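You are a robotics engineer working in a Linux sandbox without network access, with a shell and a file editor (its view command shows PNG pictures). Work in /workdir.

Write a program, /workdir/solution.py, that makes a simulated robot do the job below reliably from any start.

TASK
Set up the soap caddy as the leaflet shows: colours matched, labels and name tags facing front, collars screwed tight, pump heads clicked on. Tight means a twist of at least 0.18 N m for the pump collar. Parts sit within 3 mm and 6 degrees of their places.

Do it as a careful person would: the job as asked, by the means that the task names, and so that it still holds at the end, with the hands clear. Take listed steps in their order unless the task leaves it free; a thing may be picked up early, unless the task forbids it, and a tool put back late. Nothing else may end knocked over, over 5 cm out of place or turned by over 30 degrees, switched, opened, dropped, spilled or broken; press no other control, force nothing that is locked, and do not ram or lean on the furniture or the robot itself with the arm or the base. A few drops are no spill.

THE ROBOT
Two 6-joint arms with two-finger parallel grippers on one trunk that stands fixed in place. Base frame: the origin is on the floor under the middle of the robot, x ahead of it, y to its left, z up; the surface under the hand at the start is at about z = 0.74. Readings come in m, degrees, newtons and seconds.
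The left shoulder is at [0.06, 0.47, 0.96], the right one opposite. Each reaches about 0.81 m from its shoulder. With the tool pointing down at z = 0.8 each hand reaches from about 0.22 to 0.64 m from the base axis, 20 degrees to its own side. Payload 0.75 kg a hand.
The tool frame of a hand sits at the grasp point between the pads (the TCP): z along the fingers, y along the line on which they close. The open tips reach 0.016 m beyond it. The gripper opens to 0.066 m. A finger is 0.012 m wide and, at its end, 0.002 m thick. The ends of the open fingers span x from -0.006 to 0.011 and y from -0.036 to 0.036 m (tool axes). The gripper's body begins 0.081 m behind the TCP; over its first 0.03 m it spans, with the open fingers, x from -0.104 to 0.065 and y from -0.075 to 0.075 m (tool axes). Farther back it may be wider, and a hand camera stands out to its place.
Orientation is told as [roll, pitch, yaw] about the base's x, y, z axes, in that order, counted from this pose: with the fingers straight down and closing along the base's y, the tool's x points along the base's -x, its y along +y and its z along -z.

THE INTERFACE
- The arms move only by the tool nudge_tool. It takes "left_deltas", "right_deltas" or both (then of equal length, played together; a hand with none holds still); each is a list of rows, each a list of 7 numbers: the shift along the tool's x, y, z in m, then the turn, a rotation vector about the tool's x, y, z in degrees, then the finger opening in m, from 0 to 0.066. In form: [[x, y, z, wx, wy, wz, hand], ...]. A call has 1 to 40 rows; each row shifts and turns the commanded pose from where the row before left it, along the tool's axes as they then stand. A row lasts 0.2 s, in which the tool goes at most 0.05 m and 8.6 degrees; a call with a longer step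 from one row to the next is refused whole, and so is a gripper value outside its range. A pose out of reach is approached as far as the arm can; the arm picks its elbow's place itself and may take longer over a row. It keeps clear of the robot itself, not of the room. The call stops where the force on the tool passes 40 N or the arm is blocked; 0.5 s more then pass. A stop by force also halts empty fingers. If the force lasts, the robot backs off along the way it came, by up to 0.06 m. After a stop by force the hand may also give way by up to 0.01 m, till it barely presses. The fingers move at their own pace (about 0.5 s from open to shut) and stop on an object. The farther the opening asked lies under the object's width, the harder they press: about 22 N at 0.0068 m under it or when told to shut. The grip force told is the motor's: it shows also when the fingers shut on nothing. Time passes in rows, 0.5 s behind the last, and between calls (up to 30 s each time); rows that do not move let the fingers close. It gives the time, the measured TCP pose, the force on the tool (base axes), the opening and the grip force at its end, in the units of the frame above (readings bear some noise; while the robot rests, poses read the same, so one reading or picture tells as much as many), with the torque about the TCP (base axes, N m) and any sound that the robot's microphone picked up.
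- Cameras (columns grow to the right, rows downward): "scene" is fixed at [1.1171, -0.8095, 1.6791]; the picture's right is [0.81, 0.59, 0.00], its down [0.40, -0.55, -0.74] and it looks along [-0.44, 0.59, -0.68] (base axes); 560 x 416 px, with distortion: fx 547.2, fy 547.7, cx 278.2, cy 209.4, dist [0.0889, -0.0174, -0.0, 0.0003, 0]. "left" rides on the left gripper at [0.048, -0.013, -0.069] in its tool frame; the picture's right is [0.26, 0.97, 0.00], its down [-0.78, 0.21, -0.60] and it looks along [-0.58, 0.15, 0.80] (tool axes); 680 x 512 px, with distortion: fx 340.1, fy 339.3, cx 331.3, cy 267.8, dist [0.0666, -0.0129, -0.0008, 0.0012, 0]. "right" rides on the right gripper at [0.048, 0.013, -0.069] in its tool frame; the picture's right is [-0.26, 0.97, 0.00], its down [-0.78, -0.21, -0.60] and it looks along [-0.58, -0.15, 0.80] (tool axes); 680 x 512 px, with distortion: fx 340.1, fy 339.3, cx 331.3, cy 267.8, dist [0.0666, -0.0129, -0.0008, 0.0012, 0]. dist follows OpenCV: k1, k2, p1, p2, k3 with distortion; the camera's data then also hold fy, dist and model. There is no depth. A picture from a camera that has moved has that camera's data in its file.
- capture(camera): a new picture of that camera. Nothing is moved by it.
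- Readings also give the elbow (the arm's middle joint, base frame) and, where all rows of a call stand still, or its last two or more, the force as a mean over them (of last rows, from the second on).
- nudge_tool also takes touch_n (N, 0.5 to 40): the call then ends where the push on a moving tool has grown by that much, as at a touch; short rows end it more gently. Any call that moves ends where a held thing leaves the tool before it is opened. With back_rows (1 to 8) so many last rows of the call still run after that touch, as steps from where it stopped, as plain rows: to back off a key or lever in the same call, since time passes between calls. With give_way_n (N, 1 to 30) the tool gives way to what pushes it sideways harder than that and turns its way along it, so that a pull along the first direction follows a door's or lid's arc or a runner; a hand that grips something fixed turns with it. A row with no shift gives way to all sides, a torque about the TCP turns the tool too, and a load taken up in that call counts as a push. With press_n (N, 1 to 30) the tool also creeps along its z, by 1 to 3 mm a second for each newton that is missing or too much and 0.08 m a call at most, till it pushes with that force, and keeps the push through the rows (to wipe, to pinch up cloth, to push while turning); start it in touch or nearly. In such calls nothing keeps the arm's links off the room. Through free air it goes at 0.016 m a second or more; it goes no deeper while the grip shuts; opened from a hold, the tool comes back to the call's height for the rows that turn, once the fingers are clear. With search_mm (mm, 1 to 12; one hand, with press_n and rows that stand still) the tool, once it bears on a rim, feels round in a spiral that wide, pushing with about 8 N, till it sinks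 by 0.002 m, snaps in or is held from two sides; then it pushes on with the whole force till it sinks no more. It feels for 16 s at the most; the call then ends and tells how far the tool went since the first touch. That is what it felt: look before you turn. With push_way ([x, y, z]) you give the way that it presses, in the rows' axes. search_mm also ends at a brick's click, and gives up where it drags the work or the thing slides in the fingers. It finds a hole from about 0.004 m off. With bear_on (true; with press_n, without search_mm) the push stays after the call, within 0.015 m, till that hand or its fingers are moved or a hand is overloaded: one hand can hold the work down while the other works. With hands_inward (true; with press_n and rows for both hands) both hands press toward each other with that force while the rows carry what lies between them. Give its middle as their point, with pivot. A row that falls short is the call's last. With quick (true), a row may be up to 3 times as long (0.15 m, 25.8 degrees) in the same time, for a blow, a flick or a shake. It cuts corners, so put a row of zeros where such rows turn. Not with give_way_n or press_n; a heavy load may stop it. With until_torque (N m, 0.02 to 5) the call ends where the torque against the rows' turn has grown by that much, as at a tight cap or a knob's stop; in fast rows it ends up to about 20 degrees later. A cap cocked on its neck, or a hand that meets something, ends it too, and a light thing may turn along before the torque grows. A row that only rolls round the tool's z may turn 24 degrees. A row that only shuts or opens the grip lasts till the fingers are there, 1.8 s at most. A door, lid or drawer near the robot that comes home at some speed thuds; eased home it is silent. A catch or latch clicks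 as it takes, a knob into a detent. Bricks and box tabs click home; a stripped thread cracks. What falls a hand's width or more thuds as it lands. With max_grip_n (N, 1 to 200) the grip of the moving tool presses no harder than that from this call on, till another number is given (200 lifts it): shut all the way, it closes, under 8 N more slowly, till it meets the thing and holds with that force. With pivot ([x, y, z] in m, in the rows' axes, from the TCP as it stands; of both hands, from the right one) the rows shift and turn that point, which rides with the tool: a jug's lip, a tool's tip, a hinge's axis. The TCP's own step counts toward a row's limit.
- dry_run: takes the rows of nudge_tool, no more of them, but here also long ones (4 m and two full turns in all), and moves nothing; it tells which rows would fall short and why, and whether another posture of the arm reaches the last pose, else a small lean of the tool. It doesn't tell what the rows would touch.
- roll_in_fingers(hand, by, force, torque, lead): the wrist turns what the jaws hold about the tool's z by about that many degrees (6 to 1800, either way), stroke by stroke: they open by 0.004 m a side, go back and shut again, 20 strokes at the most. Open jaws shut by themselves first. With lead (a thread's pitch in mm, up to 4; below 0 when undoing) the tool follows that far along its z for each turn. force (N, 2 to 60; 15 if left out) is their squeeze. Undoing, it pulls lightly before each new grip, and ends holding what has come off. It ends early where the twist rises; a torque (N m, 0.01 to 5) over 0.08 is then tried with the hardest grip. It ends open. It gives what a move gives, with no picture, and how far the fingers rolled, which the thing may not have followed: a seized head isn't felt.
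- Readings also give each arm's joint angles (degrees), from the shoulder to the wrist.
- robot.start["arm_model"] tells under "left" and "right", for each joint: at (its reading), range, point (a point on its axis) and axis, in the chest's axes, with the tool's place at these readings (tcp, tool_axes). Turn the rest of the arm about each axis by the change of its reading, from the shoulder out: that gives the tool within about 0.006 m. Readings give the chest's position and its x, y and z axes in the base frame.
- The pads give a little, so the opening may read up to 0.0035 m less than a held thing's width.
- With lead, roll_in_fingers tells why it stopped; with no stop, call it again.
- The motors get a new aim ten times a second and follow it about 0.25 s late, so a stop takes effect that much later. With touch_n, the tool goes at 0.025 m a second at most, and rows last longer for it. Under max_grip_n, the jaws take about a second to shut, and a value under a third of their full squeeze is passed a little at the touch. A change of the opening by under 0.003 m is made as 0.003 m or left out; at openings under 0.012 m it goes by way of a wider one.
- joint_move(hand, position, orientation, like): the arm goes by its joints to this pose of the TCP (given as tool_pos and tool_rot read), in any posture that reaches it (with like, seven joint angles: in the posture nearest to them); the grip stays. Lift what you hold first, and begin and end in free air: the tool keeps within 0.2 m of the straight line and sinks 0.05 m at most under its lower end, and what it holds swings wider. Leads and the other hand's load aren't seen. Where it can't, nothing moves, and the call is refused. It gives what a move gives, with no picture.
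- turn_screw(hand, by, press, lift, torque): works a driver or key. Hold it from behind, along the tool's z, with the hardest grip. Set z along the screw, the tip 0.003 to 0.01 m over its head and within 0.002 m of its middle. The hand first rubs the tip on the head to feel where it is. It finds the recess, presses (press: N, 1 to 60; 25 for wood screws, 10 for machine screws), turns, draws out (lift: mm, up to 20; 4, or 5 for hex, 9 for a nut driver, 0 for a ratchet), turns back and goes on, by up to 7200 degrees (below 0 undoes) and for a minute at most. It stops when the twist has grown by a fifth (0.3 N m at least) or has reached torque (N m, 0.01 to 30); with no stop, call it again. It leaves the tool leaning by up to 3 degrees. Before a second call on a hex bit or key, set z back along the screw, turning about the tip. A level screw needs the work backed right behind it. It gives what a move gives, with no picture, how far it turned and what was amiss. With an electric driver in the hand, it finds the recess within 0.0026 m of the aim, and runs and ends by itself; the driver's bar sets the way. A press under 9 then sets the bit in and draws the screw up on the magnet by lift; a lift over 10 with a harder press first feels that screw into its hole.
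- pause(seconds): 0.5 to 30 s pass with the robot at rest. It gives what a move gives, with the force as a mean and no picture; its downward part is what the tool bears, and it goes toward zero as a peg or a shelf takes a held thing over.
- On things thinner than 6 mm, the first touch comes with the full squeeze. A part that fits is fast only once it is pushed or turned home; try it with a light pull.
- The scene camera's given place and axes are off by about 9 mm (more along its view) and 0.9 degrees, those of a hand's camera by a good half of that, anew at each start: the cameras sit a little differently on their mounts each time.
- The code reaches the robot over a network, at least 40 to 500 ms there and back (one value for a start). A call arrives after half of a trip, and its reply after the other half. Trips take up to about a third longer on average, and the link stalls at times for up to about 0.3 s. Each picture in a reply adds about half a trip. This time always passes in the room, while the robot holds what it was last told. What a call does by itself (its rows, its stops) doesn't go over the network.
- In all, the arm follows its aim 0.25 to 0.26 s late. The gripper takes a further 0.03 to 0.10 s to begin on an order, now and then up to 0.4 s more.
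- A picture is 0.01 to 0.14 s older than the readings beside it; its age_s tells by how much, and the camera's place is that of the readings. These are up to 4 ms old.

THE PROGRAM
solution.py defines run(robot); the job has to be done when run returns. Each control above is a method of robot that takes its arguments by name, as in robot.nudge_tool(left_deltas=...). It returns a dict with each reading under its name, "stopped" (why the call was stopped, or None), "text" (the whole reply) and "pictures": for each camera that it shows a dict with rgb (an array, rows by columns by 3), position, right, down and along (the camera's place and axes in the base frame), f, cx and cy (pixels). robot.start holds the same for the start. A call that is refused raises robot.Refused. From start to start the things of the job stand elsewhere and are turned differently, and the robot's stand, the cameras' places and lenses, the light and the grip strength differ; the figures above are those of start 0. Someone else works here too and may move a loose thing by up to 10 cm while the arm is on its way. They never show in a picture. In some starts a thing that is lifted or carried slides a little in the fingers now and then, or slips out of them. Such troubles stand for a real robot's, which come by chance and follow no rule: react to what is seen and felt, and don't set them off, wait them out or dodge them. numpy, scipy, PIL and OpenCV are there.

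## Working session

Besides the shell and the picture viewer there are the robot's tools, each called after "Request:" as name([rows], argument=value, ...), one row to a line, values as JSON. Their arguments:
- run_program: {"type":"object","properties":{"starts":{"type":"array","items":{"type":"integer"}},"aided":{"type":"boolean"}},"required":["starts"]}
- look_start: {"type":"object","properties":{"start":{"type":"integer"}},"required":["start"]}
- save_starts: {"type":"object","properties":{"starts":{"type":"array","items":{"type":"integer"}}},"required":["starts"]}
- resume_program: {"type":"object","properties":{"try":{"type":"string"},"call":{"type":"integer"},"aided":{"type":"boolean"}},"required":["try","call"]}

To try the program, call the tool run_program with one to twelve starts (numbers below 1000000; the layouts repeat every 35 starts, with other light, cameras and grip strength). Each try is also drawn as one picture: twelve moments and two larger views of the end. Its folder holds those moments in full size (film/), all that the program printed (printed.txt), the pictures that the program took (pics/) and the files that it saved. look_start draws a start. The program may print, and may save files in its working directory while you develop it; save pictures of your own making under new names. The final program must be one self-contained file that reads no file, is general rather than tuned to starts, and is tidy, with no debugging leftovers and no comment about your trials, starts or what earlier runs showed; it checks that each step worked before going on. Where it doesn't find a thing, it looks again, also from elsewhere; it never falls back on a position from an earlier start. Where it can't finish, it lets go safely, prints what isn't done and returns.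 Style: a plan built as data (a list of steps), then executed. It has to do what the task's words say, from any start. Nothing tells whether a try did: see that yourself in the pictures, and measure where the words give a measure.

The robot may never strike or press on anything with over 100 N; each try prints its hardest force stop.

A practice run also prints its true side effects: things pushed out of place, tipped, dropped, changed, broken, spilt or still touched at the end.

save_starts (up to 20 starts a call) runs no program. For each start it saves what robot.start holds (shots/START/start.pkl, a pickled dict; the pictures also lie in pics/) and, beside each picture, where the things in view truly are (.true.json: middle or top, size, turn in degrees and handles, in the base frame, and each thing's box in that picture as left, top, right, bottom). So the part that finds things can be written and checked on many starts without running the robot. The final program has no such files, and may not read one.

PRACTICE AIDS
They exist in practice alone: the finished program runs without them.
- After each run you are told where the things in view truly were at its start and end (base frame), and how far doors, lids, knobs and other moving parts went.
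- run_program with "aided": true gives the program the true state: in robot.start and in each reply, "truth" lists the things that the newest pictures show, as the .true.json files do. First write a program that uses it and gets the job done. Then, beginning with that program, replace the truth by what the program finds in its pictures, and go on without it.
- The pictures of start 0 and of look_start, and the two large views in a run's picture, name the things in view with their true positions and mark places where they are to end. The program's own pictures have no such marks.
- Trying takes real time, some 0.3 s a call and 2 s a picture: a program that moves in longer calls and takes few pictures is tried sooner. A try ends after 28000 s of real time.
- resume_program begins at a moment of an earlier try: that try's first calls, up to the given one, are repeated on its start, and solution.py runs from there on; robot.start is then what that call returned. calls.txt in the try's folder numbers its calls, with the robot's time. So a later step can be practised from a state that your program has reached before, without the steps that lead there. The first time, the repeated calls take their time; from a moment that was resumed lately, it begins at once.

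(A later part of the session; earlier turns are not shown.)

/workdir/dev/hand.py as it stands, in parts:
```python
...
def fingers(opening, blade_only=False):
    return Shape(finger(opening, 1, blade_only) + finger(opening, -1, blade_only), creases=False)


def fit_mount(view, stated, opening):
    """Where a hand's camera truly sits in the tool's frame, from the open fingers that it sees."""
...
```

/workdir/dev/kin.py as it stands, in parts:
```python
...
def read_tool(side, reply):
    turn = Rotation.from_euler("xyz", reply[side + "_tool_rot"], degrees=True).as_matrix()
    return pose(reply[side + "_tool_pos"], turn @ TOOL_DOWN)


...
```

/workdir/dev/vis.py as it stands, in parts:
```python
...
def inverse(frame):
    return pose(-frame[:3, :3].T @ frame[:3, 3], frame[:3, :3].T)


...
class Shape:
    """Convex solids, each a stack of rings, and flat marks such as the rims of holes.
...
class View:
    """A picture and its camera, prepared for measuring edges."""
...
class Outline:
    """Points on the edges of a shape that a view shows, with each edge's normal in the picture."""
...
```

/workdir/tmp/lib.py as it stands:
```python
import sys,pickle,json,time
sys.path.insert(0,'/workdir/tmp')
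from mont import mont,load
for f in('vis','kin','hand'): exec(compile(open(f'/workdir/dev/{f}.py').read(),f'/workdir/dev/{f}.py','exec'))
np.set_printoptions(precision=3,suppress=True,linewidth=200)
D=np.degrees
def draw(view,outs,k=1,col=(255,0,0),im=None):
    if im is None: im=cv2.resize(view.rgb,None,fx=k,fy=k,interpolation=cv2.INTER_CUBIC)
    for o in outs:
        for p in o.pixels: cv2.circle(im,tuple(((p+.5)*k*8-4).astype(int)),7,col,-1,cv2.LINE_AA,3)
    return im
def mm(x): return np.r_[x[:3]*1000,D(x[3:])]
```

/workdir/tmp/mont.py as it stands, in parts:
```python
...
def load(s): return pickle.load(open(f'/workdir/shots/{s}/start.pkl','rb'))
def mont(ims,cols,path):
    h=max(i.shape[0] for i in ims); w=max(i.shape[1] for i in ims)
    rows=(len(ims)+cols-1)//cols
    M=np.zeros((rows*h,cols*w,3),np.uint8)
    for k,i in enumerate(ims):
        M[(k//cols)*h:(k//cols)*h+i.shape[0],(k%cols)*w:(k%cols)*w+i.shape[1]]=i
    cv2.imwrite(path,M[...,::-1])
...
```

View /workdir/start0/pics/000_scene.png

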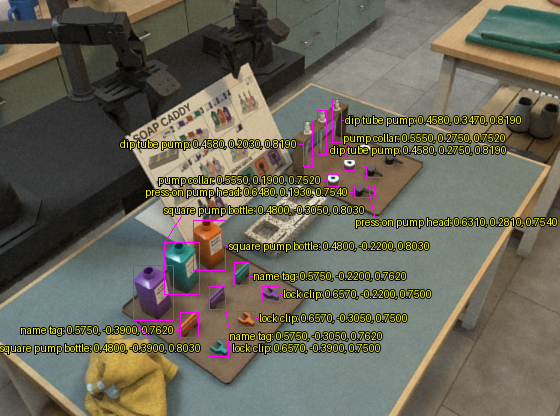

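```bash
cd /workdir && rm tmp/V.pkl tmp/V2.pkl; cat dev/e4.py tmp/mont.py tmp/c.py tmp/t2.py; cat tmp/geo.py; ls runs/007_start7 runs/007_start7/pics | head -30
```

```text
def run(robot):
    K=kit_of(robot.start['truth']); o=K[:3,3]; print(o)
    R=XArm(robot,'right'); L=XArm(robot,'left')
    def v(A,name,p,t,az,top,j=False):
        T=pose(o+p,leaning(t,az,top))
        try:
            if j: A.jump(T)
            elif A.go(T) is None: return
        except robot.Refused as e: print('refused',name,e); return
        if name: A.snap(name)
    try:
      v(R,'',[0,-.29,.33],0,180,0,1); v(L,'',[0,.29,.33],0,180,0,1)
      for A,g in ((R,1),(L,-1)):
        n=A.side[0]
        def w(name,p,t,az,top): v(A,name and n+name,np.array(p)*[1,g,1],t,180+(az-180)*g,top)
        w('u0',[0.0,-.25,.27],0,180,0)
        for k,ww in enumerate((0.045,0.025,0.012,0.066)): A.cmd(A.c,w=ww,hold=3); A.snap(f'{n}w{k}')
        w('u1',[0.06,-.25,.22],0,220,0)
        w('u2',[0.06,-.25,.22],0,270,0)
        w('u3',[0.06,-.25,.22],0,315,0)
        w('t0',[0.08,-.27,.22],20,180,1)
        w('t1',[0.10,-.29,.20],30,180,1)
        w('t2',[0.16,-.29,.12],10,180,1)
        w('t3',[0.14,-.29,.06],10,180,1)
        w('t4',[0.14,-.29,.035],0,180,1)
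        w('t5',[0.14,-.29,.05],0,180,1)
        w('t6',[0.06,-.29,.08],0,180,1)
        w('t7',[0.06,-.29,.065],0,180,1)
        w('t8',[0.06,-.29,.18],0,180,1)
        w('t9',[-.03,-.29,.19],0,180,1)
        w('t10',[-.04,-.29,.165],30,180,1)
        w('t11',[-.04,-.22,.18],15,180,1)
        w('c0',[0.04,-.10,.22],35,180,1)
        w('c1',[0.05,-.07,.15],40,190,1)
        w('c2',[0.06,-.07,.08],40,190,1)
        w('c3',[0.06,-.07,.09],40,190,1)
        w('c4',[0.05,-.07,.08],40,190,1)
        w('c5',[0.05,-.06,.08],40,190,1)
        w('c6',[0.05,-.07,.08],40,190,1)
        w('c7',[0.03,-.06,.17],40,200,1)
        w('c8',[0.03,-.0,.17],45,205,1)
        w('c9',[0.0,-.07,.17],20,190,1)
        w('',[0.02,-.2,.27],15,180,1)
        w('',[0.02,-.2,.27],0,300,0)
        w('s0',[0.02,-.15,.22],10,250,0)
        w('s1',[0.02,-.10,.14],20,240,0)
        w('s2',[0.03,-.08,.08],30,230,0)
        w('',[0.02,-.12,.24],20,240,0)
        w('',[0.0,-.29,.33],0,180,0)
      v(L,'',[0.03,0.12,.33],20,140,0)
      v(R,'gr1',[0.03,-.18,.33],45,250,0)
      v(L,'',[0.0,0.10,.33],10,90,0); R.snap('gr2')
      v(L,'',[0.0,0.12,.33],0,180,0); R.snap('gr3')
      v(L,'',[0.0,0.12,.33],0,250,0); R.snap('gr4'); R.snap('sc','scene')
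      v(L,'',[0.0,.29,.33],0,180,0)
      # caddy push
      v(R,'',[0.10,-.10,.22],30,210,0)
      v(R,'',[0.11,-.075,.08],30,210,0); R.cmd(R.c,w=0.0,hold=2)
      v(R,'',[0.11,-.075,.035],30,210,0); R.snap('p0','scene')
      for x in (0.09,0.07,0.05,0.03,0.01,-0.01):
          rep=R.go(pose(o+[x,-.075,.035],leaning(30,210,0)),cart=True)
          if rep['stopped']: break
      R.snap('p1','scene')
      v(R,'',[0.11,-.075,.035],30,210,0); v(R,'',[0.11,-.075,.14],30,210,0)
      # leaflet touch
      v(R,'',[-0.08,-.08,.17],0,180,1); R.snap('p2','scene')
      for z in (-.10,-.115,-.13,-.145,-.16,-.175):
          rep=R.go(pose(o+[z,-.08,.16],leaning(0,180,1)),cart=True)
          if rep['stopped']: break
      R.snap('p3','scene')
      v(R,'',[-0.06,-.08,.19],0,180,1); R.snap('p4','scene')
    finally: save()
import pickle,sys,cv2,numpy as np
def load(s): return pickle.load(open(f'/workdir/shots/{s}/start.pkl','rb'))
def mont(ims,cols,path):
    h=max(i.shape[0] for i in ims); w=max(i.shape[1] for i in ims)
    rows=(len(ims)+cols-1)//cols
    M=np.zeros((rows*h,cols*w,3),np.uint8)
    for k,i in enumerate(ims):
        M[(k//cols)*h:(k//cols)*h+i.shape[0],(k%cols)*w:(k%cols)*w+i.shape[1]]=i
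    cv2.imwrite(path,M[...,::-1])
if __name__=='__main__':
    for a in (0,9,18,26):
        ims=[]
        for s in range(a,a+9):
            im=load(s)['pictures']['scene']['rgb'].copy(); cv2.putText(im,str(s),(5,25),0,0.9,(255,255,0),2); ims.append(im)
        mont(ims,3,f'tmp/m{a}.png')
import pickle,json,sys,cv2,numpy as np
from scipy.spatial.transform import Rotation as Rot
from scipy.optimize import least_squares
np.set_printoptions(precision=4,suppress=True,linewidth=200)
from mont import mont,load
R0=np.diag([-1.,1,-1])
def rpy(r,p,y): return Rot.from_euler('xyz',[r,p,y],degrees=True).as_matrix()@R0
def rv(v): return Rot.from_rotvec(v).as_matrix()
def camR(p): 
    M=np.array([p['right'],p['down'],p['along']]).T
    u,_,vt=np.linalg.svd(M); return u@vt
def proj(pic,P,R=None,t=None):
    if R is None: R=camR(pic); t=np.array(pic['position'])
    Q=(np.asarray(P)-t)@R
    x=Q[...,0]/Q[...,2]; y=Q[...,1]/Q[...,2]; k1,k2,p1,p2,k3=pic['dist']
    r2=x*x+y*y; d=1+k1*r2+k2*r2*r2
    return np.stack([pic['f']*(x*d+2*p1*x*y+p2*(r2+2*x*x))+pic['cx'],pic['fy']*(y*d+p1*(r2+2*y*y)+2*p2*x*y)+pic['cy']],-1)
def corners(t):
    s=np.array(t['size'])/2
    C=np.array([[a,b,c] for a in(-1,1) for b in(-1,1) for c in(-1,1)])*s
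    return C@rv([0,0,np.radians(t['yaw'])]).T+t['centre']
def ray(pic,uv,R=None):
    if R is None: R=camR(pic)
    K=np.array([[pic['f'],0,pic['cx']],[0,pic['fy'],pic['cy']],[0,0,1]])
    n=cv2.undistortPoints(np.array(uv,float).reshape(-1,1,2),K,np.array(pic['dist'],float)).reshape(-1,2)
    return np.c_[n,np.ones(len(n))]@R.T
def onz(pic,uv,z,R=None,t=None):
    d=ray(pic,uv,R); t=np.array(pic['position']) if t is None else t
    return t+d*((z-t[2])/d[:,2])[:,None]
def truth(s): return json.load(open(f'/workdir/shots/{s}/pics/000_scene.true.json'))['things']
def kit(s):
    T=truth(s)
    b=sorted([t['centre'] for t in T if t['name']=='square pump bottle'],key=lambda c:c[1])
    p=sorted([t['centre'] for t in T if t['name']=='dip tube pump'],key=lambda c:c[1])
    d=np.mean(p,0)-np.mean(b,0); yaw=np.arctan2(d[1],d[0])-np.arctan2(0.58,-0.022)
    R=rv([0,0,yaw]); o=np.mean(b,0)+R@[0.04,0.29,0]; o[2]=0.74
    return R,o,yaw
def ortho(pic,Rk,o,z,ext=(-0.35,0.25,-0.5,0.5),ppm=1500,R=None,t=None):
    xs=np.arange(ext[0],ext[1],1/ppm); ys=np.arange(ext[2],ext[3],1/ppm)
    X,Y=np.meshgrid(xs,ys,indexing='ij'); P=np.stack([X,Y,np.full_like(X,z)],-1)@Rk.T+o
    uv=proj(pic,P,R,t).astype(np.float32)
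    return cv2.remap(pic['rgb'],uv[...,0],uv[...,1],cv2.INTER_CUBIC)
from lib import *
ims=[]
for s in range(35):
    d=load(s); r=[]
    for side in('left','right'):
        v=View(d['pictures'][side]); st=inverse(read_tool(side,d))@v.stated; t=time.time()
        m,q=fit_mount(v,st,d[side+'_gripper_width']); r+=[mm(step_between(st,m)).round(1),round(q,2)]
    print(s,*r,round(time.time()-t,2))
L=pickle.load(open('runs/007_start7/log.pkl','rb')); d=load(7)
for side in('left','right'):
    v=View(d['pictures'][side]); st=inverse(read_tool(side,d))@v.stated; m,q=fit_mount(v,st,.0659)
    for l in L:
        if l[1]==side:
            v=View(l[2]['pictures'][side]); w=l[3][side+'_gripper_width']
            if l[0][1:] in('u0','w0','w1','w2','t2','t4','c4'): m2,q=fit_mount(v,st,w); print(l[0],w,mm(step_between(st,m2)).round(2),q)
            if l[0][1:] in('w0','w2','t4'): ims.append(draw(v,[Outline(v,fingers(w),None,inverse(m))]))
mont(ims,3,'tmp/a.png')
import sys; sys.path.insert(0,'/workdir/dev')
from vis import *
from c import load,kit,truth,mont,pickle
from scipy.optimize import least_squares
np.set_printoptions(precision=4,suppress=True,linewidth=200)
G=dict(cx=0.03,cy=0.0,cl=0.113,cw=0.046,ch=0.034,pp=0.072,px=-0.009,pw=0.026,pr=0.008,sx=0.034,sl=0.023,sw=0.0025,
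 bh=0.096,bs=0.105,br=0.008,nr=0.0125,ni=0.0095,sr=0.014,
 tx=0.055,tl=0.15,tw=0.135,tr=0.012,th=0.006,ty=0.29,
 rx=-0.062,rw=0.018,rl=0.11,rz=0.12,rt=0.006,
 fz=0.1135,f0=0.112,s1=0.0055,z1=0.132,s2=0.0035,pb=0.007,pz=0.085,pc=0.073,pt=0.002,
 kr=0.015,kt=0.0138,kh=0.006,hr=0.0115,hc=0.013,hz=0.015,nl=0.04,nw0=0.004,nw1=0.0025,
 cb=0.011,ci=0.008,c0=-0.018,c1=-0.014,c2=0.001,c3=0.006,ct=0.004,
 lx0=-0.11,lz0=0.0,lx1=-0.237,lz1=0.27,lw=0.21)
def shapes(g):
    g=type('g',(),g)
    S={}
    S['caddy']=Shape([box(-g.cw,g.cw,-g.cl,g.cl,0,g.ch)],[rounded(g.pw,g.pw,g.pr,g.ch,g.px,k*g.pp) for k in(-1,0,1)]+[box(g.sx-g.sw,g.sx+g.sw,k*g.pp-g.sl,k*g.pp+g.sl,0,g.ch)[1] for k in(-1,0,1)])
    S['bottle']=Shape([[rounded(.025,.025,g.br,0),rounded(.025,.025,g.br,g.bh),circle(g.sr,g.bs)],turned((g.nr,g.bs-.002),(g.nr,.119))],[circle(g.ni,.119)],creases=False)
    S['tag']=Shape([box(-.002,.002,-.022,.022,0,.036)])
    S['tray']=Shape([[rounded(g.tl,g.tw,g.tr,0),rounded(g.tl,g.tw,g.tr,g.th)]],creases=False)
    S['rack']=Shape([box(-g.rw,g.rw,-g.rl,g.rl,g.rz-g.rt,g.rz)])
    S['pump']=Shape([turned((.012,g.f0),(.012,g.fz)),turned((g.s1,g.fz),(g.s1,g.z1)),turned((g.s2,g.z1),(g.s2,.143)),turned((g.pt,g.pc),(g.pb,g.pz),(g.pb,g.f0)),turned((g.pt,0),(g.pt,g.pc))],creases=False)
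    S['collar']=Shape([turned((g.kr,0),(g.kr,.0148),(g.kt,.016))],[circle(g.kh,.016)])
    S['head']=Shape([turned((g.hr,0),(g.hr,g.hz)),turned((g.hc,g.hz),(g.hc,.0195),(g.hc-.0015,.021)),prism([(g.nl,g.nw1),(.008,g.nw0),(.008,-g.nw0),(g.nl,-g.nw1)],.0145,.0195)],creases=False)
    jaw=np.array([(g.c2,g.cb),(g.c0,g.cb),(g.c1,g.ci),(g.c2,g.ci)])
    S['clip']=Shape([prism(jaw,0,.012),prism(jaw[::-1]*[1,-1],0,.012),prism([(g.c3,g.ct),(g.c2,g.cb),(g.c2-.001,g.cb),(g.c2-.001,-g.cb),(g.c2,-g.cb),(g.c3,-g.ct)],0,.012),box(g.c3-.001,.018,-g.ct,g.ct,0,.012)])
    S['leaflet']=Shape([[np.array([(x,g.lw,z),(x-.002,g.lw,z),(x-.002,-g.lw,z),(x,-g.lw,z)]) for x,z in((g.lx0,g.lz0),(g.lx1,g.lz1))]],creases=False)
    things=[('caddy',upright(g.cx,g.cy,0)),('tray',upright(g.tx,-g.ty,0)),('tray',upright(g.tx,g.ty,0)),('rack',upright(g.rx,.29,0)),('leaflet',upright(0,0,0))]
    for k,yw in zip((-1,0,1),(4,8,-6)):
        things+=[('bottle',upright(-.04,-.29+k*.085,.004,yw)),('tag',upright(.055,-.29+k*.085,.004)),('clip',upright(.137,-.29+k*.085,.004)),('pump',upright(-.062,.29+k*.072,.008))]
        if k!=0: things+=[('collar',upright(.035,.29+k*.085,.004))]
    things+=[('head',upright(.115,.205,.004,15))]
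    return S,things
def fingermask(view):
    m=(cv2.GaussianBlur(view.rgb,(0,0),1.5).max(2)<85).astype(np.uint8)
    m=cv2.morphologyEx(m,cv2.MORPH_OPEN,np.ones((9,9),np.uint8))
    n,lab=cv2.connectedComponents(m); keep=set(lab[-1,:])|set(lab[250:,0])|set(lab[200:,-1]); keep.discard(0)
    return cv2.dilate(np.isin(lab,list(keep)).astype(np.uint8),np.ones((13,13),np.uint8))>0
def outlines(view,cam,S,things):
    inv=inverse(cam); F=[inv@T for _,T in things]; out=[]
    for i,(n,T) in enumerate(things):
        o=Outline(view,S[n],F[i],[(S[m],F[j],0.0005) for j,(m,_) in enumerate(things) if j!=i and m not in('tray',)])
        if hasattr(view,'mask') and len(o.pixels):
            k=~view.mask[o.pixels[:,1].astype(int),o.pixels[:,0].astype(int)]
            for a in ('edge','along','points','is_mark','is_rim','pixels','normals'): setattr(o,a,getattr(o,a)[k])
        out.append(o)
    return out
def nudge(cam,x):
    return pose(cam[:3,3]+x[3:],spin(x[:3])@cam[:3,:3])
def jac(view,cam,P,N):
    u=view.project(carry(inverse(cam),P)); J=[]
    for k in range(6):
        J.append(((view.project(carry(inverse(nudge(cam,np.eye(6)[k]*1e-5)),P))-u)*N).sum(1)/1e-5)
    return np.array(J).T
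def fitcam(view,cam,S,things,sched=(16,10,6,4,2.5,1.5,1),use=None,coarse=True):
    prior=np.diag(1/np.array([.08,.08,.08,.02,.02,.02])**2); tot=np.zeros(6)
    if coarse:
        O=outlines(view,cam,S,things); px=np.vstack([o.pixels for o in O]); N=np.vstack([o.normals for o in O])
        if len(px)<30: return cam,0,0
        sm=cv2.GaussianBlur(view.tones,(0,0),2); gx=cv2.Sobel(sm,cv2.CV_32F,1,0)/8; gy=cv2.Sobel(sm,cv2.CV_32F,0,1)/8
        if hasattr(view,'mask'): gx[view.mask]=0; gy[view.mask]=0
        best=(-1,)
        sel=np.random.permutation(len(px))[:400]; px=px[sel]; N=N[sel]; rays=view.rays(px)
        lim=8 if hasattr(view,'mask') else 2
        for c in np.linspace(-lim,lim,9)*.6:
          for a in np.linspace(-lim,lim,21):
            Rs=[spin(np.radians([a,b,c])) for b in np.linspace(-lim,lim,21)]
            u=np.array([view.project(rays@R) for R in Rs]); ok=view.shows(u); ui=np.clip(u.round().astype(int),0,view.size-1)
            s=np.linalg.norm(gx[ui[...,1],ui[...,0]]*N[:,:1]+gy[ui[...,1],ui[...,0]]*N[:,1:],axis=-1)
            sc=(np.minimum(s,.04)*ok).mean(1); k=sc.argmax()
            if sc[k]>best[0]: best=(sc[k],Rs[k])
        cam=cam@pose((0,0,0),best[1])
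    for sg in sched:
        O=outlines(view,cam,S,things)
        ok=[i for i,o in enumerate(O) if len(o.pixels) and (use is None or things[i][0] in use)]
        if not ok: return cam,0,0
        P=np.vstack([carry(things[i][1],O[i].points) for i in ok]); N=np.vstack([O[i].normals for i in ok])
        off,w=peaks(np.vstack([O[i].profiles(view,int(2.5*sg+2)) for i in ok]))
        J=jac(view,cam,P,N); x=np.zeros(6)
        for it in range(6):
            r=off-(J@x)[:,None]; ww=w*np.exp(-.5*(r/sg)**2); ww/=ww.sum(1,keepdims=True)+.15
            W=ww.sum(1); H=J.T@(J*W[:,None])/sg**2/4+prior
            x+=np.linalg.solve(H,J.T@(ww*r).sum(1)/sg**2/4-prior@(x+tot))
        cam=nudge(cam,x); tot+=x
    return cam,W.mean(),len(W)
def overlay(view,cam,S,things,k=2):
    im=cv2.resize(view.rgb,None,fx=k,fy=k,interpolation=cv2.INTER_CUBIC)
    for o in outlines(view,cam,S,things):
        for p in o.pixels: cv2.circle(im,tuple(((p+.5)*k*8-4).astype(int)),8,(255,0,0),-1,cv2.LINE_AA,3)
    return im
def kitpose(s):
    Rk,o,_=kit(s); return pose(o,Rk)
def handviews(run,s,skip=()):
    out=[]
    for n,side,r,rep in pickle.load(open(f'/workdir/runs/{run}/log.pkl','rb')):
        if side=='scene' or n in skip: continue
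        v=View(r['pictures'][side]); v.mask=fingermask(v); v.name=n; v.side=side; v.rep=rep; v.K=kitpose(s); v.read=inverse(v.K)@v.camera; v.cam=v.read; v.s=s; out.append(v)
    return out
if __name__=='__main__':
    S,things=shapes(G)
    V=handviews('004_start0',0)+handviews('005_start7',7,('pre_push','shut','pre_push2','pushed'))
    for s in (0,1,3,4,7,11,13,14,15,17,21,28,29):
        v=View(load(s)['pictures']['scene']); v.name=f's{s}'; v.side='scene'; v.K=kitpose(s); v.read=inverse(v.K)@v.camera; V.append(v)
    for v in V:
        v.cam,q,n=fitcam(v,v.read,S,things,sched=(6,4,3,2,1.5))
        print(v.name,round(q,2),n,np.degrees(spin_of(v.cam[:3,:3]@v.read[:3,:3].T)).round(1),((v.cam-v.read)[:3,3]*1000).round(1))
        v.q=q
    pickle.dump(V,open('tmp/V.pkl','wb'))
    d={v.name:v for v in V}
    mont([overlay(d[n],d[n].cam,S,things,1) for n in ('bottles','rt_top2','cad4','pumps','pump_front2','s13')],3,'tmp/a.png')
runs/007_start7:
calls.txt
film
film.png
log.pkl
pics
printed.txt
qlog.pkl
solution.py

runs/007_start7/pics:
000_left.json
000_left.png
000_right.json
000_right.png
000_scene.json
000_scene.png
004_right.json
004_right.png
007_right.json
007_right.png
009_right.json
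009_right.png
011_right.json
011_right.png
014_right.json
014_right.png
016_right.json
016_right.png
019_right.json
```

```bash
cd /workdir && cat > tmp/s1.py <<'E'
from lib import *
L=pickle.load(open('/workdir/runs/007_start7/log.pkl','rb'))
print([l[0] for l in L])
ims=[cv2.resize(l[2]['pictures'][l[1]]['rgb'],None,fx=.33,fy=.33,interpolation=cv2.INTER_AREA) for l in L if l[1]!='scene']
for im,l in zip(ims,[l for l in L if l[1]!='scene']): cv2.putText(im,l[0],(3,14),0,.5,(255,255,0),1)
while len(ims)%8: ims.append(ims[0]*0)
M=np.vstack([np.hstack(ims[i:i+8]) for i in range(0,len(ims),8)])
cv2.imwrite('/workdir/tmp/a.png',M[...,::-1])
E
cd tmp && python3 s1.py
```

```text
['ru0', 'rw0', 'rw1', 'rw2', 'rw3', 'ru1', 'ru2', 'ru3', 'rt0', 'rt1', 'rt2', 'rt3', 'rt4', 'rt5', 'rt6', 'rt7', 'rt8', 'rt9', 'rt10', 'rt11', 'rc0', 'rc1', 'rc2', 'rc3', 'rc4', 'rc5', 'rc6', 'rc7', 'rc8', 'rc9', 'rs0', 'rs1', 'rs2', 'lu0', 'lw0', 'lw1', 'lw2', 'lw3', 'lu1', 'lu2', 'lu3', 'lt0', 'lt1', 'lt2', 'lt3', 'lt4', 'lt5', 'lt6', 'lt7', 'lt8', 'lt9', 'lt10', 'lt11', 'lc0', 'lc1', 'lc2', 'lc3', 'lc4', 'lc5', 'lc6', 'lc7', 'lc8', 'lc9', 'ls0', 'ls1', 'ls2', 'gr1', 'gr2', 'gr3', 'gr4', 'sc', 'p0', 'p1', 'p2', 'p3', 'p4']
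```

View /workdir/tmp/a.png

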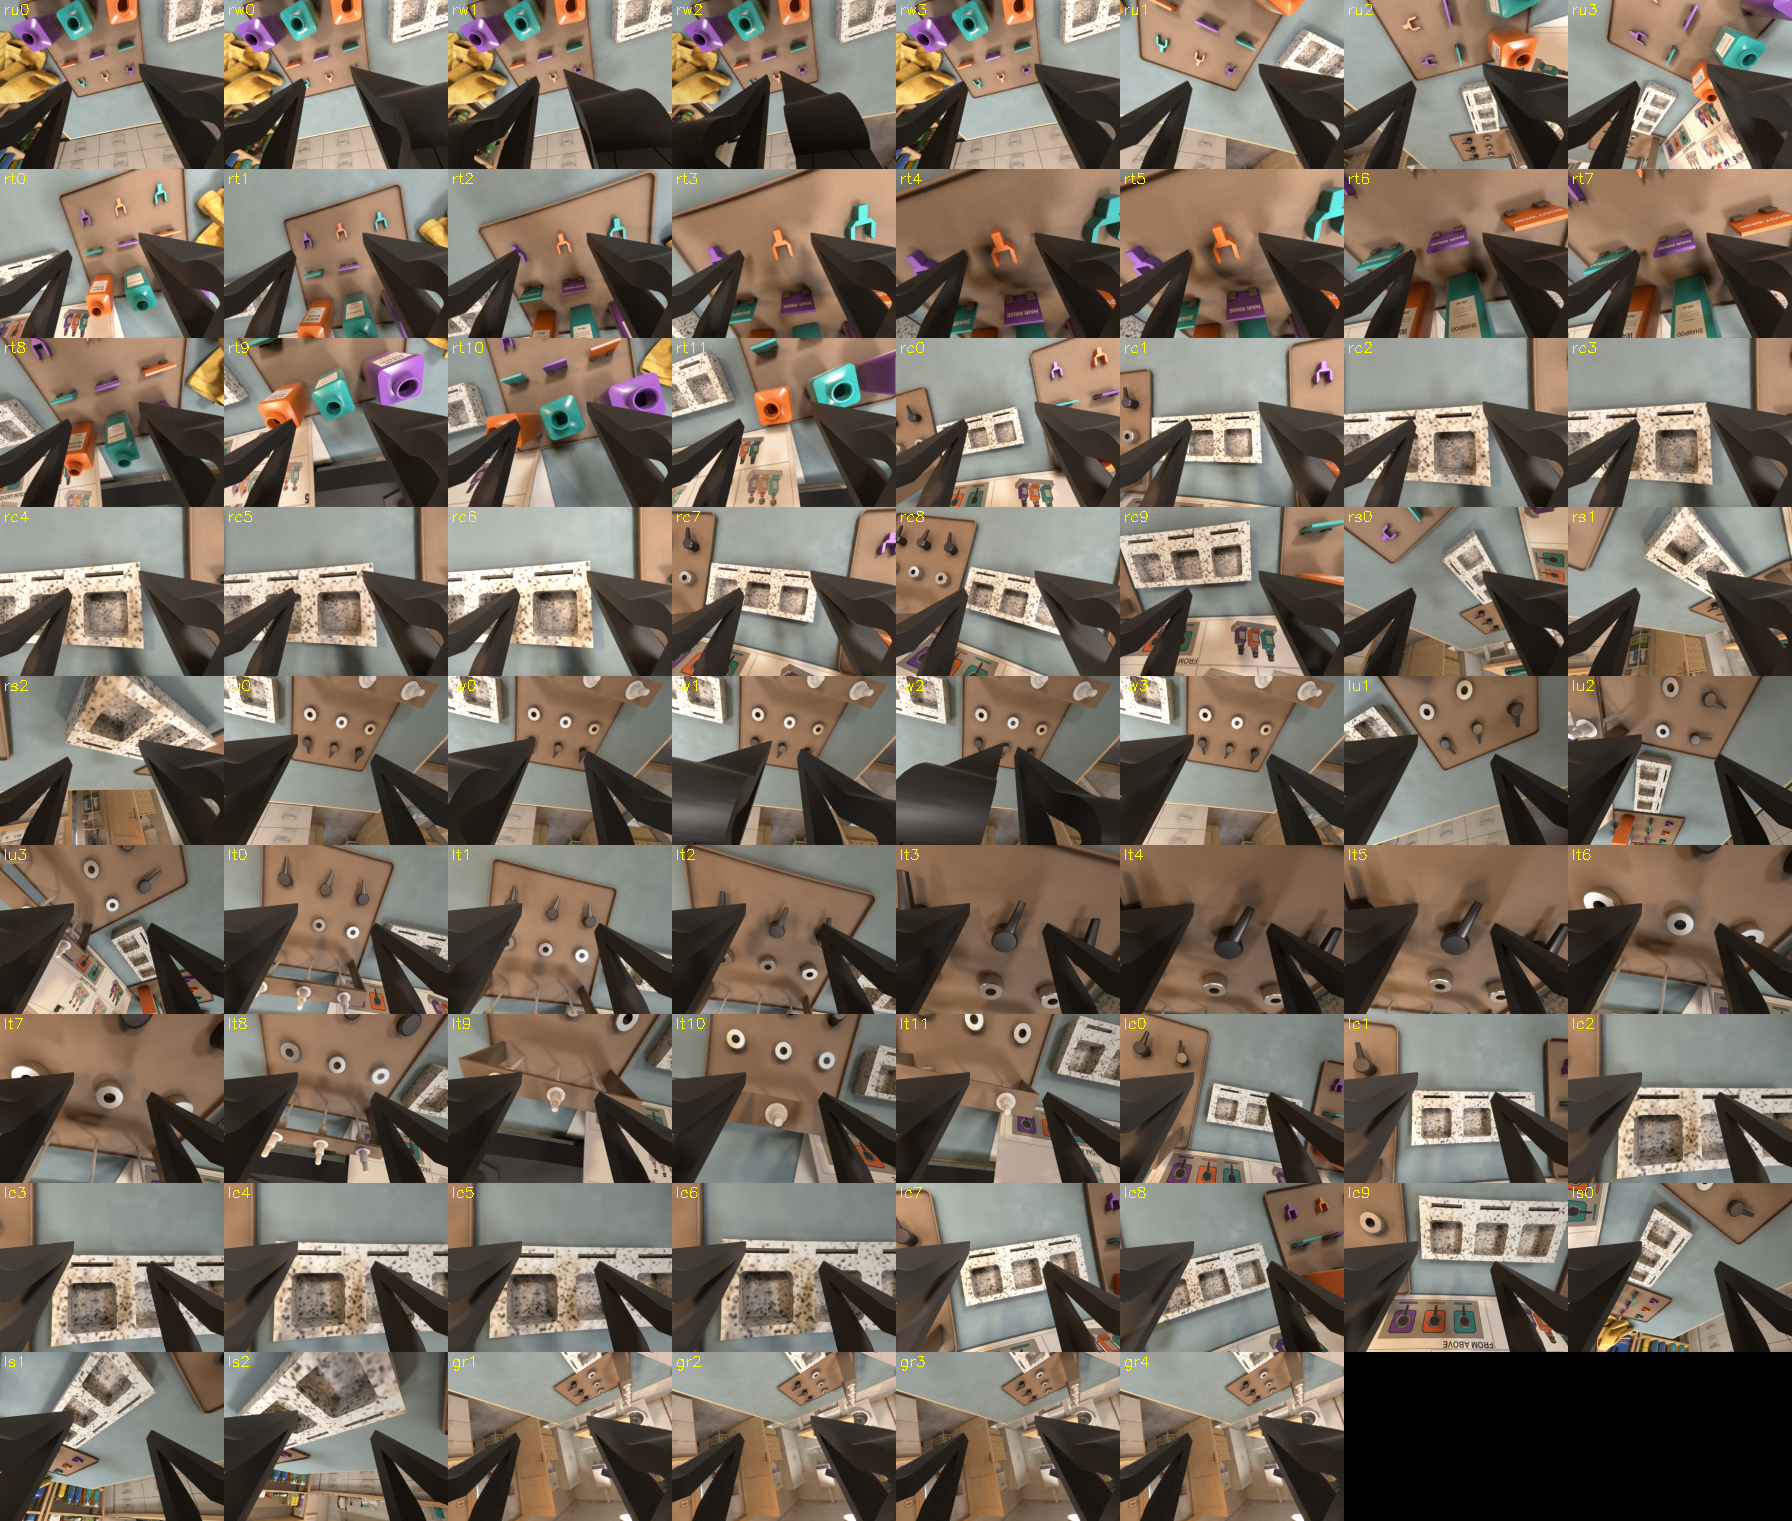

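```bash
cd /workdir/tmp && cat > s1.py <<'E'
from lib import *
L={l[0]:l for l in pickle.load(open('/workdir/runs/007_start7/log.pkl','rb'))}
def cr(n,x,y,s=180):
    l=L[n]; im=l[2]['pictures'][l[1]]['rgb']; x0=int(np.clip(x-s/2,0,680-s)); y0=int(np.clip(y-s/2,0,512-s))
    return cv2.resize(im[y0:y0+s,x0:x0+s],(450,450),interpolation=cv2.INTER_CUBIC)
mont([cr('rt4',325,235),cr('rt4',620,140),cr('rt3',330,230,140),cr('lt4',350,270,220),cr('lt7',330,255,130),cr('lt4',280,430,130),cr('lt9',325,260,130),cr('lt10',315,305,130),cr('rt9',525,130,200),cr('rt10',340,245,200),cr('rt6',315,220,200),cr('rt4',385,415,190)],4,'a.png')
E
python3 s1.py
```

```text
(no output)
```

View /workdir/tmp/a.png

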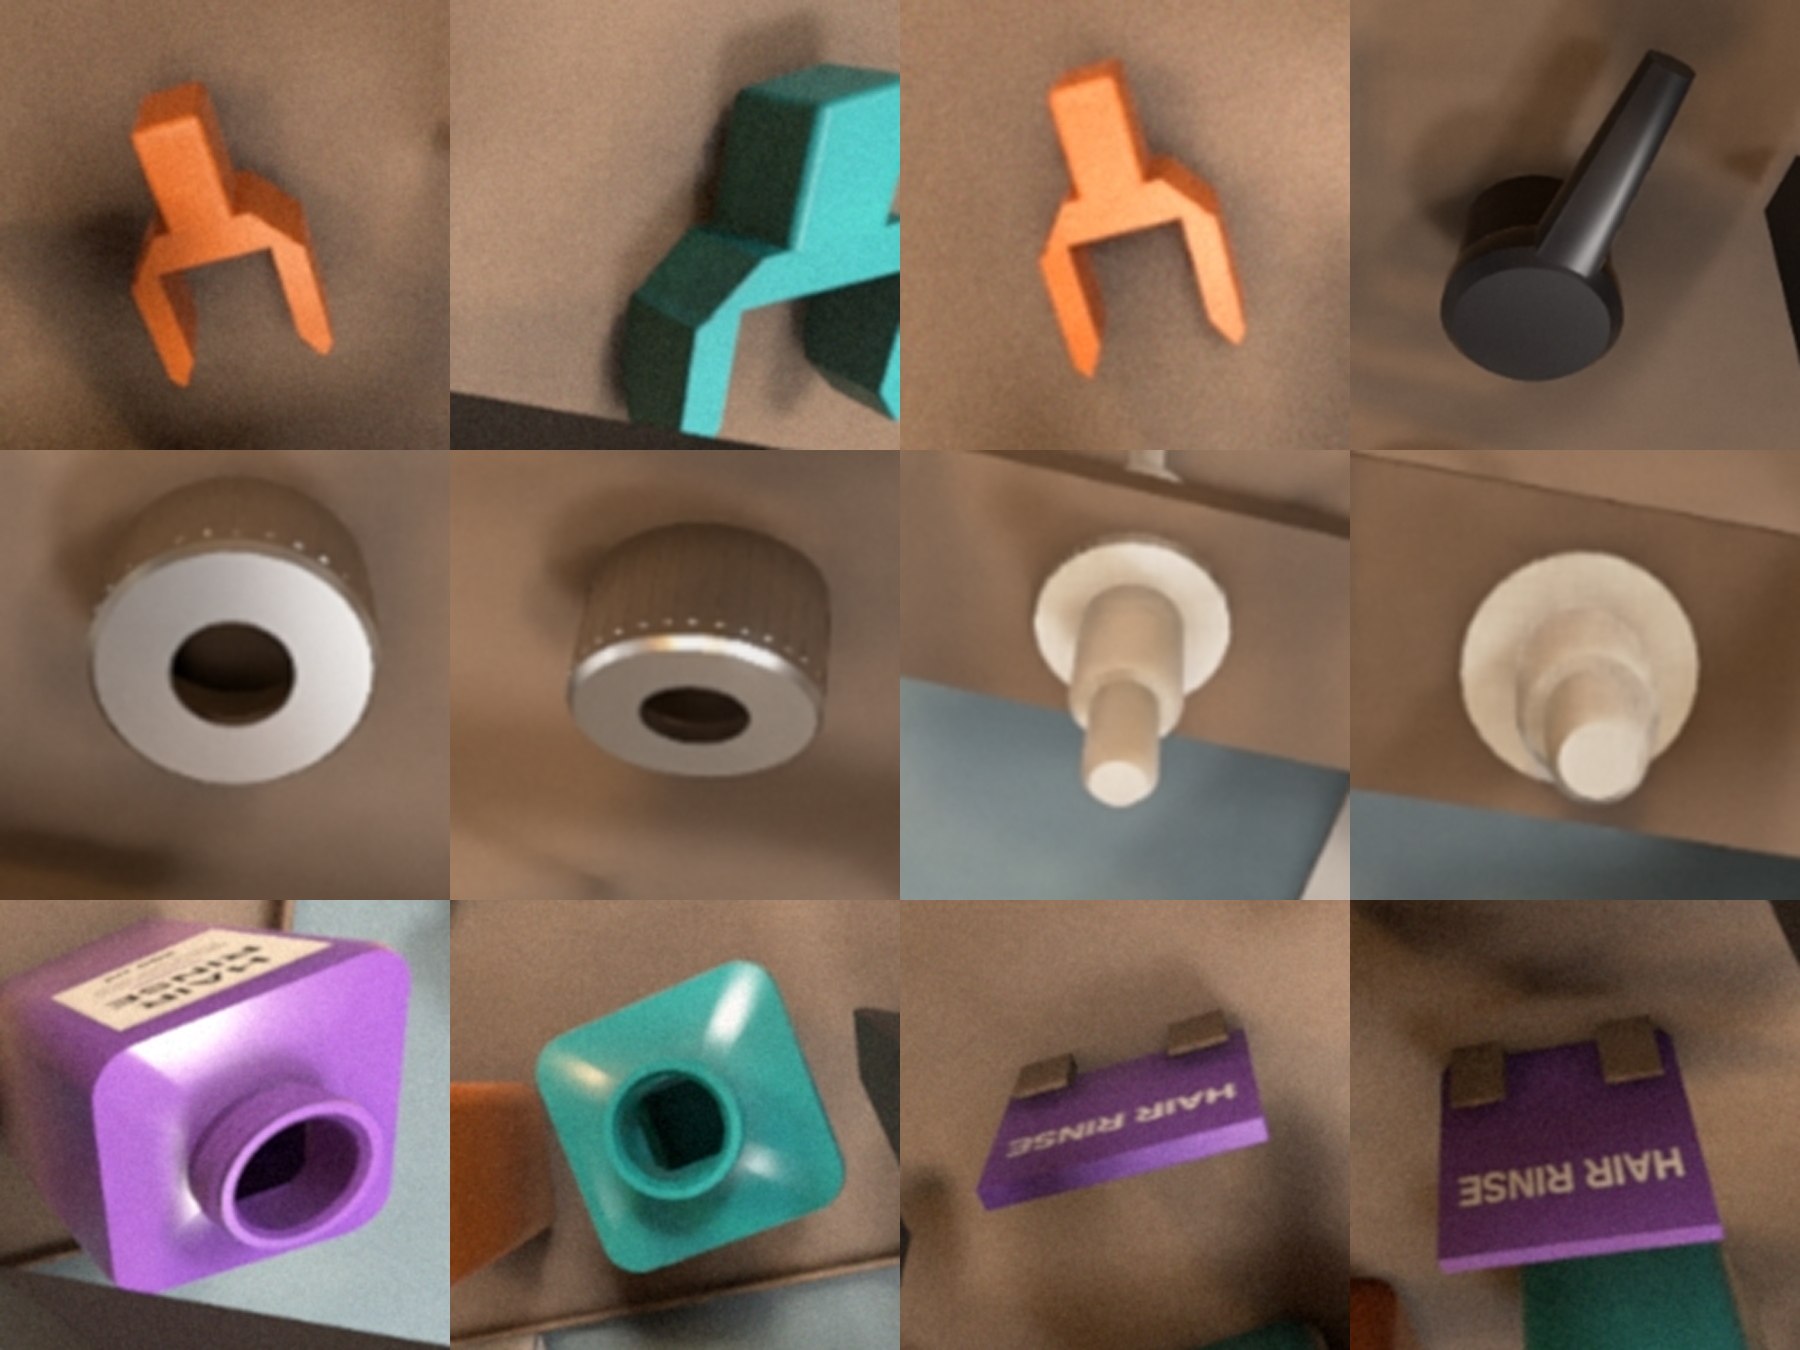

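```bash
cd /workdir/tmp && cat > s2.py <<'E'
from lib import *
L={l[0]:l for l in pickle.load(open('/workdir/runs/007_start7/log.pkl','rb'))}
d=load(7); ims=[]
def finger(opening, way, blade_only=False):
    def ring(z, inner, outer, low, high):
        corners = [(high, outer), (0.8 * low, outer), (low, inner), (high, inner)]
        return np.array([(x / 1000, way * (opening / 2 + y / 1000), z / 1000) for x, y in corners[::way]])
    blade = [ring(-60, 7.1, 33.6, -27.8, 24.1), ring(15.8, 0, 2.3, -1.4, 8.36)]
    bump = eval(sys.argv[1])
    return [blade] if blade_only else [blade, bump]
for side in('left','right'):
    v=View(d['pictures'][side]); st=inverse(read_tool(side,d))@v.stated; m,q=fit_mount(v,st,.0659)
    for n in ('w3','w0','w1','w2'):
        l=L[side[0]+n]; v=View(l[2]['pictures'][side]); w=l[3][side+'_gripper_width']
        v.rgb=(255*(v.rgb/255)**.55).astype(np.uint8)
        im=draw(v,[Outline(v,fingers(w,True),None,inverse(m))])
        im=draw(v,[Outline(v,Shape([finger(w,k)[1] for k in(1,-1)]),None,inverse(m))],col=(0,255,0),im=im)
        ims.append(im[130:])
mont(ims[1:4]+ims[5:],3,'a.png')
E
python3 s2.py "[ring(-62,7.5,30,0,26),ring(-46,5.8,27,0,26),ring(-38,5,25,0,22.5),ring(-32,4.4,22,0,17)]"
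```

```text
(no output)
```

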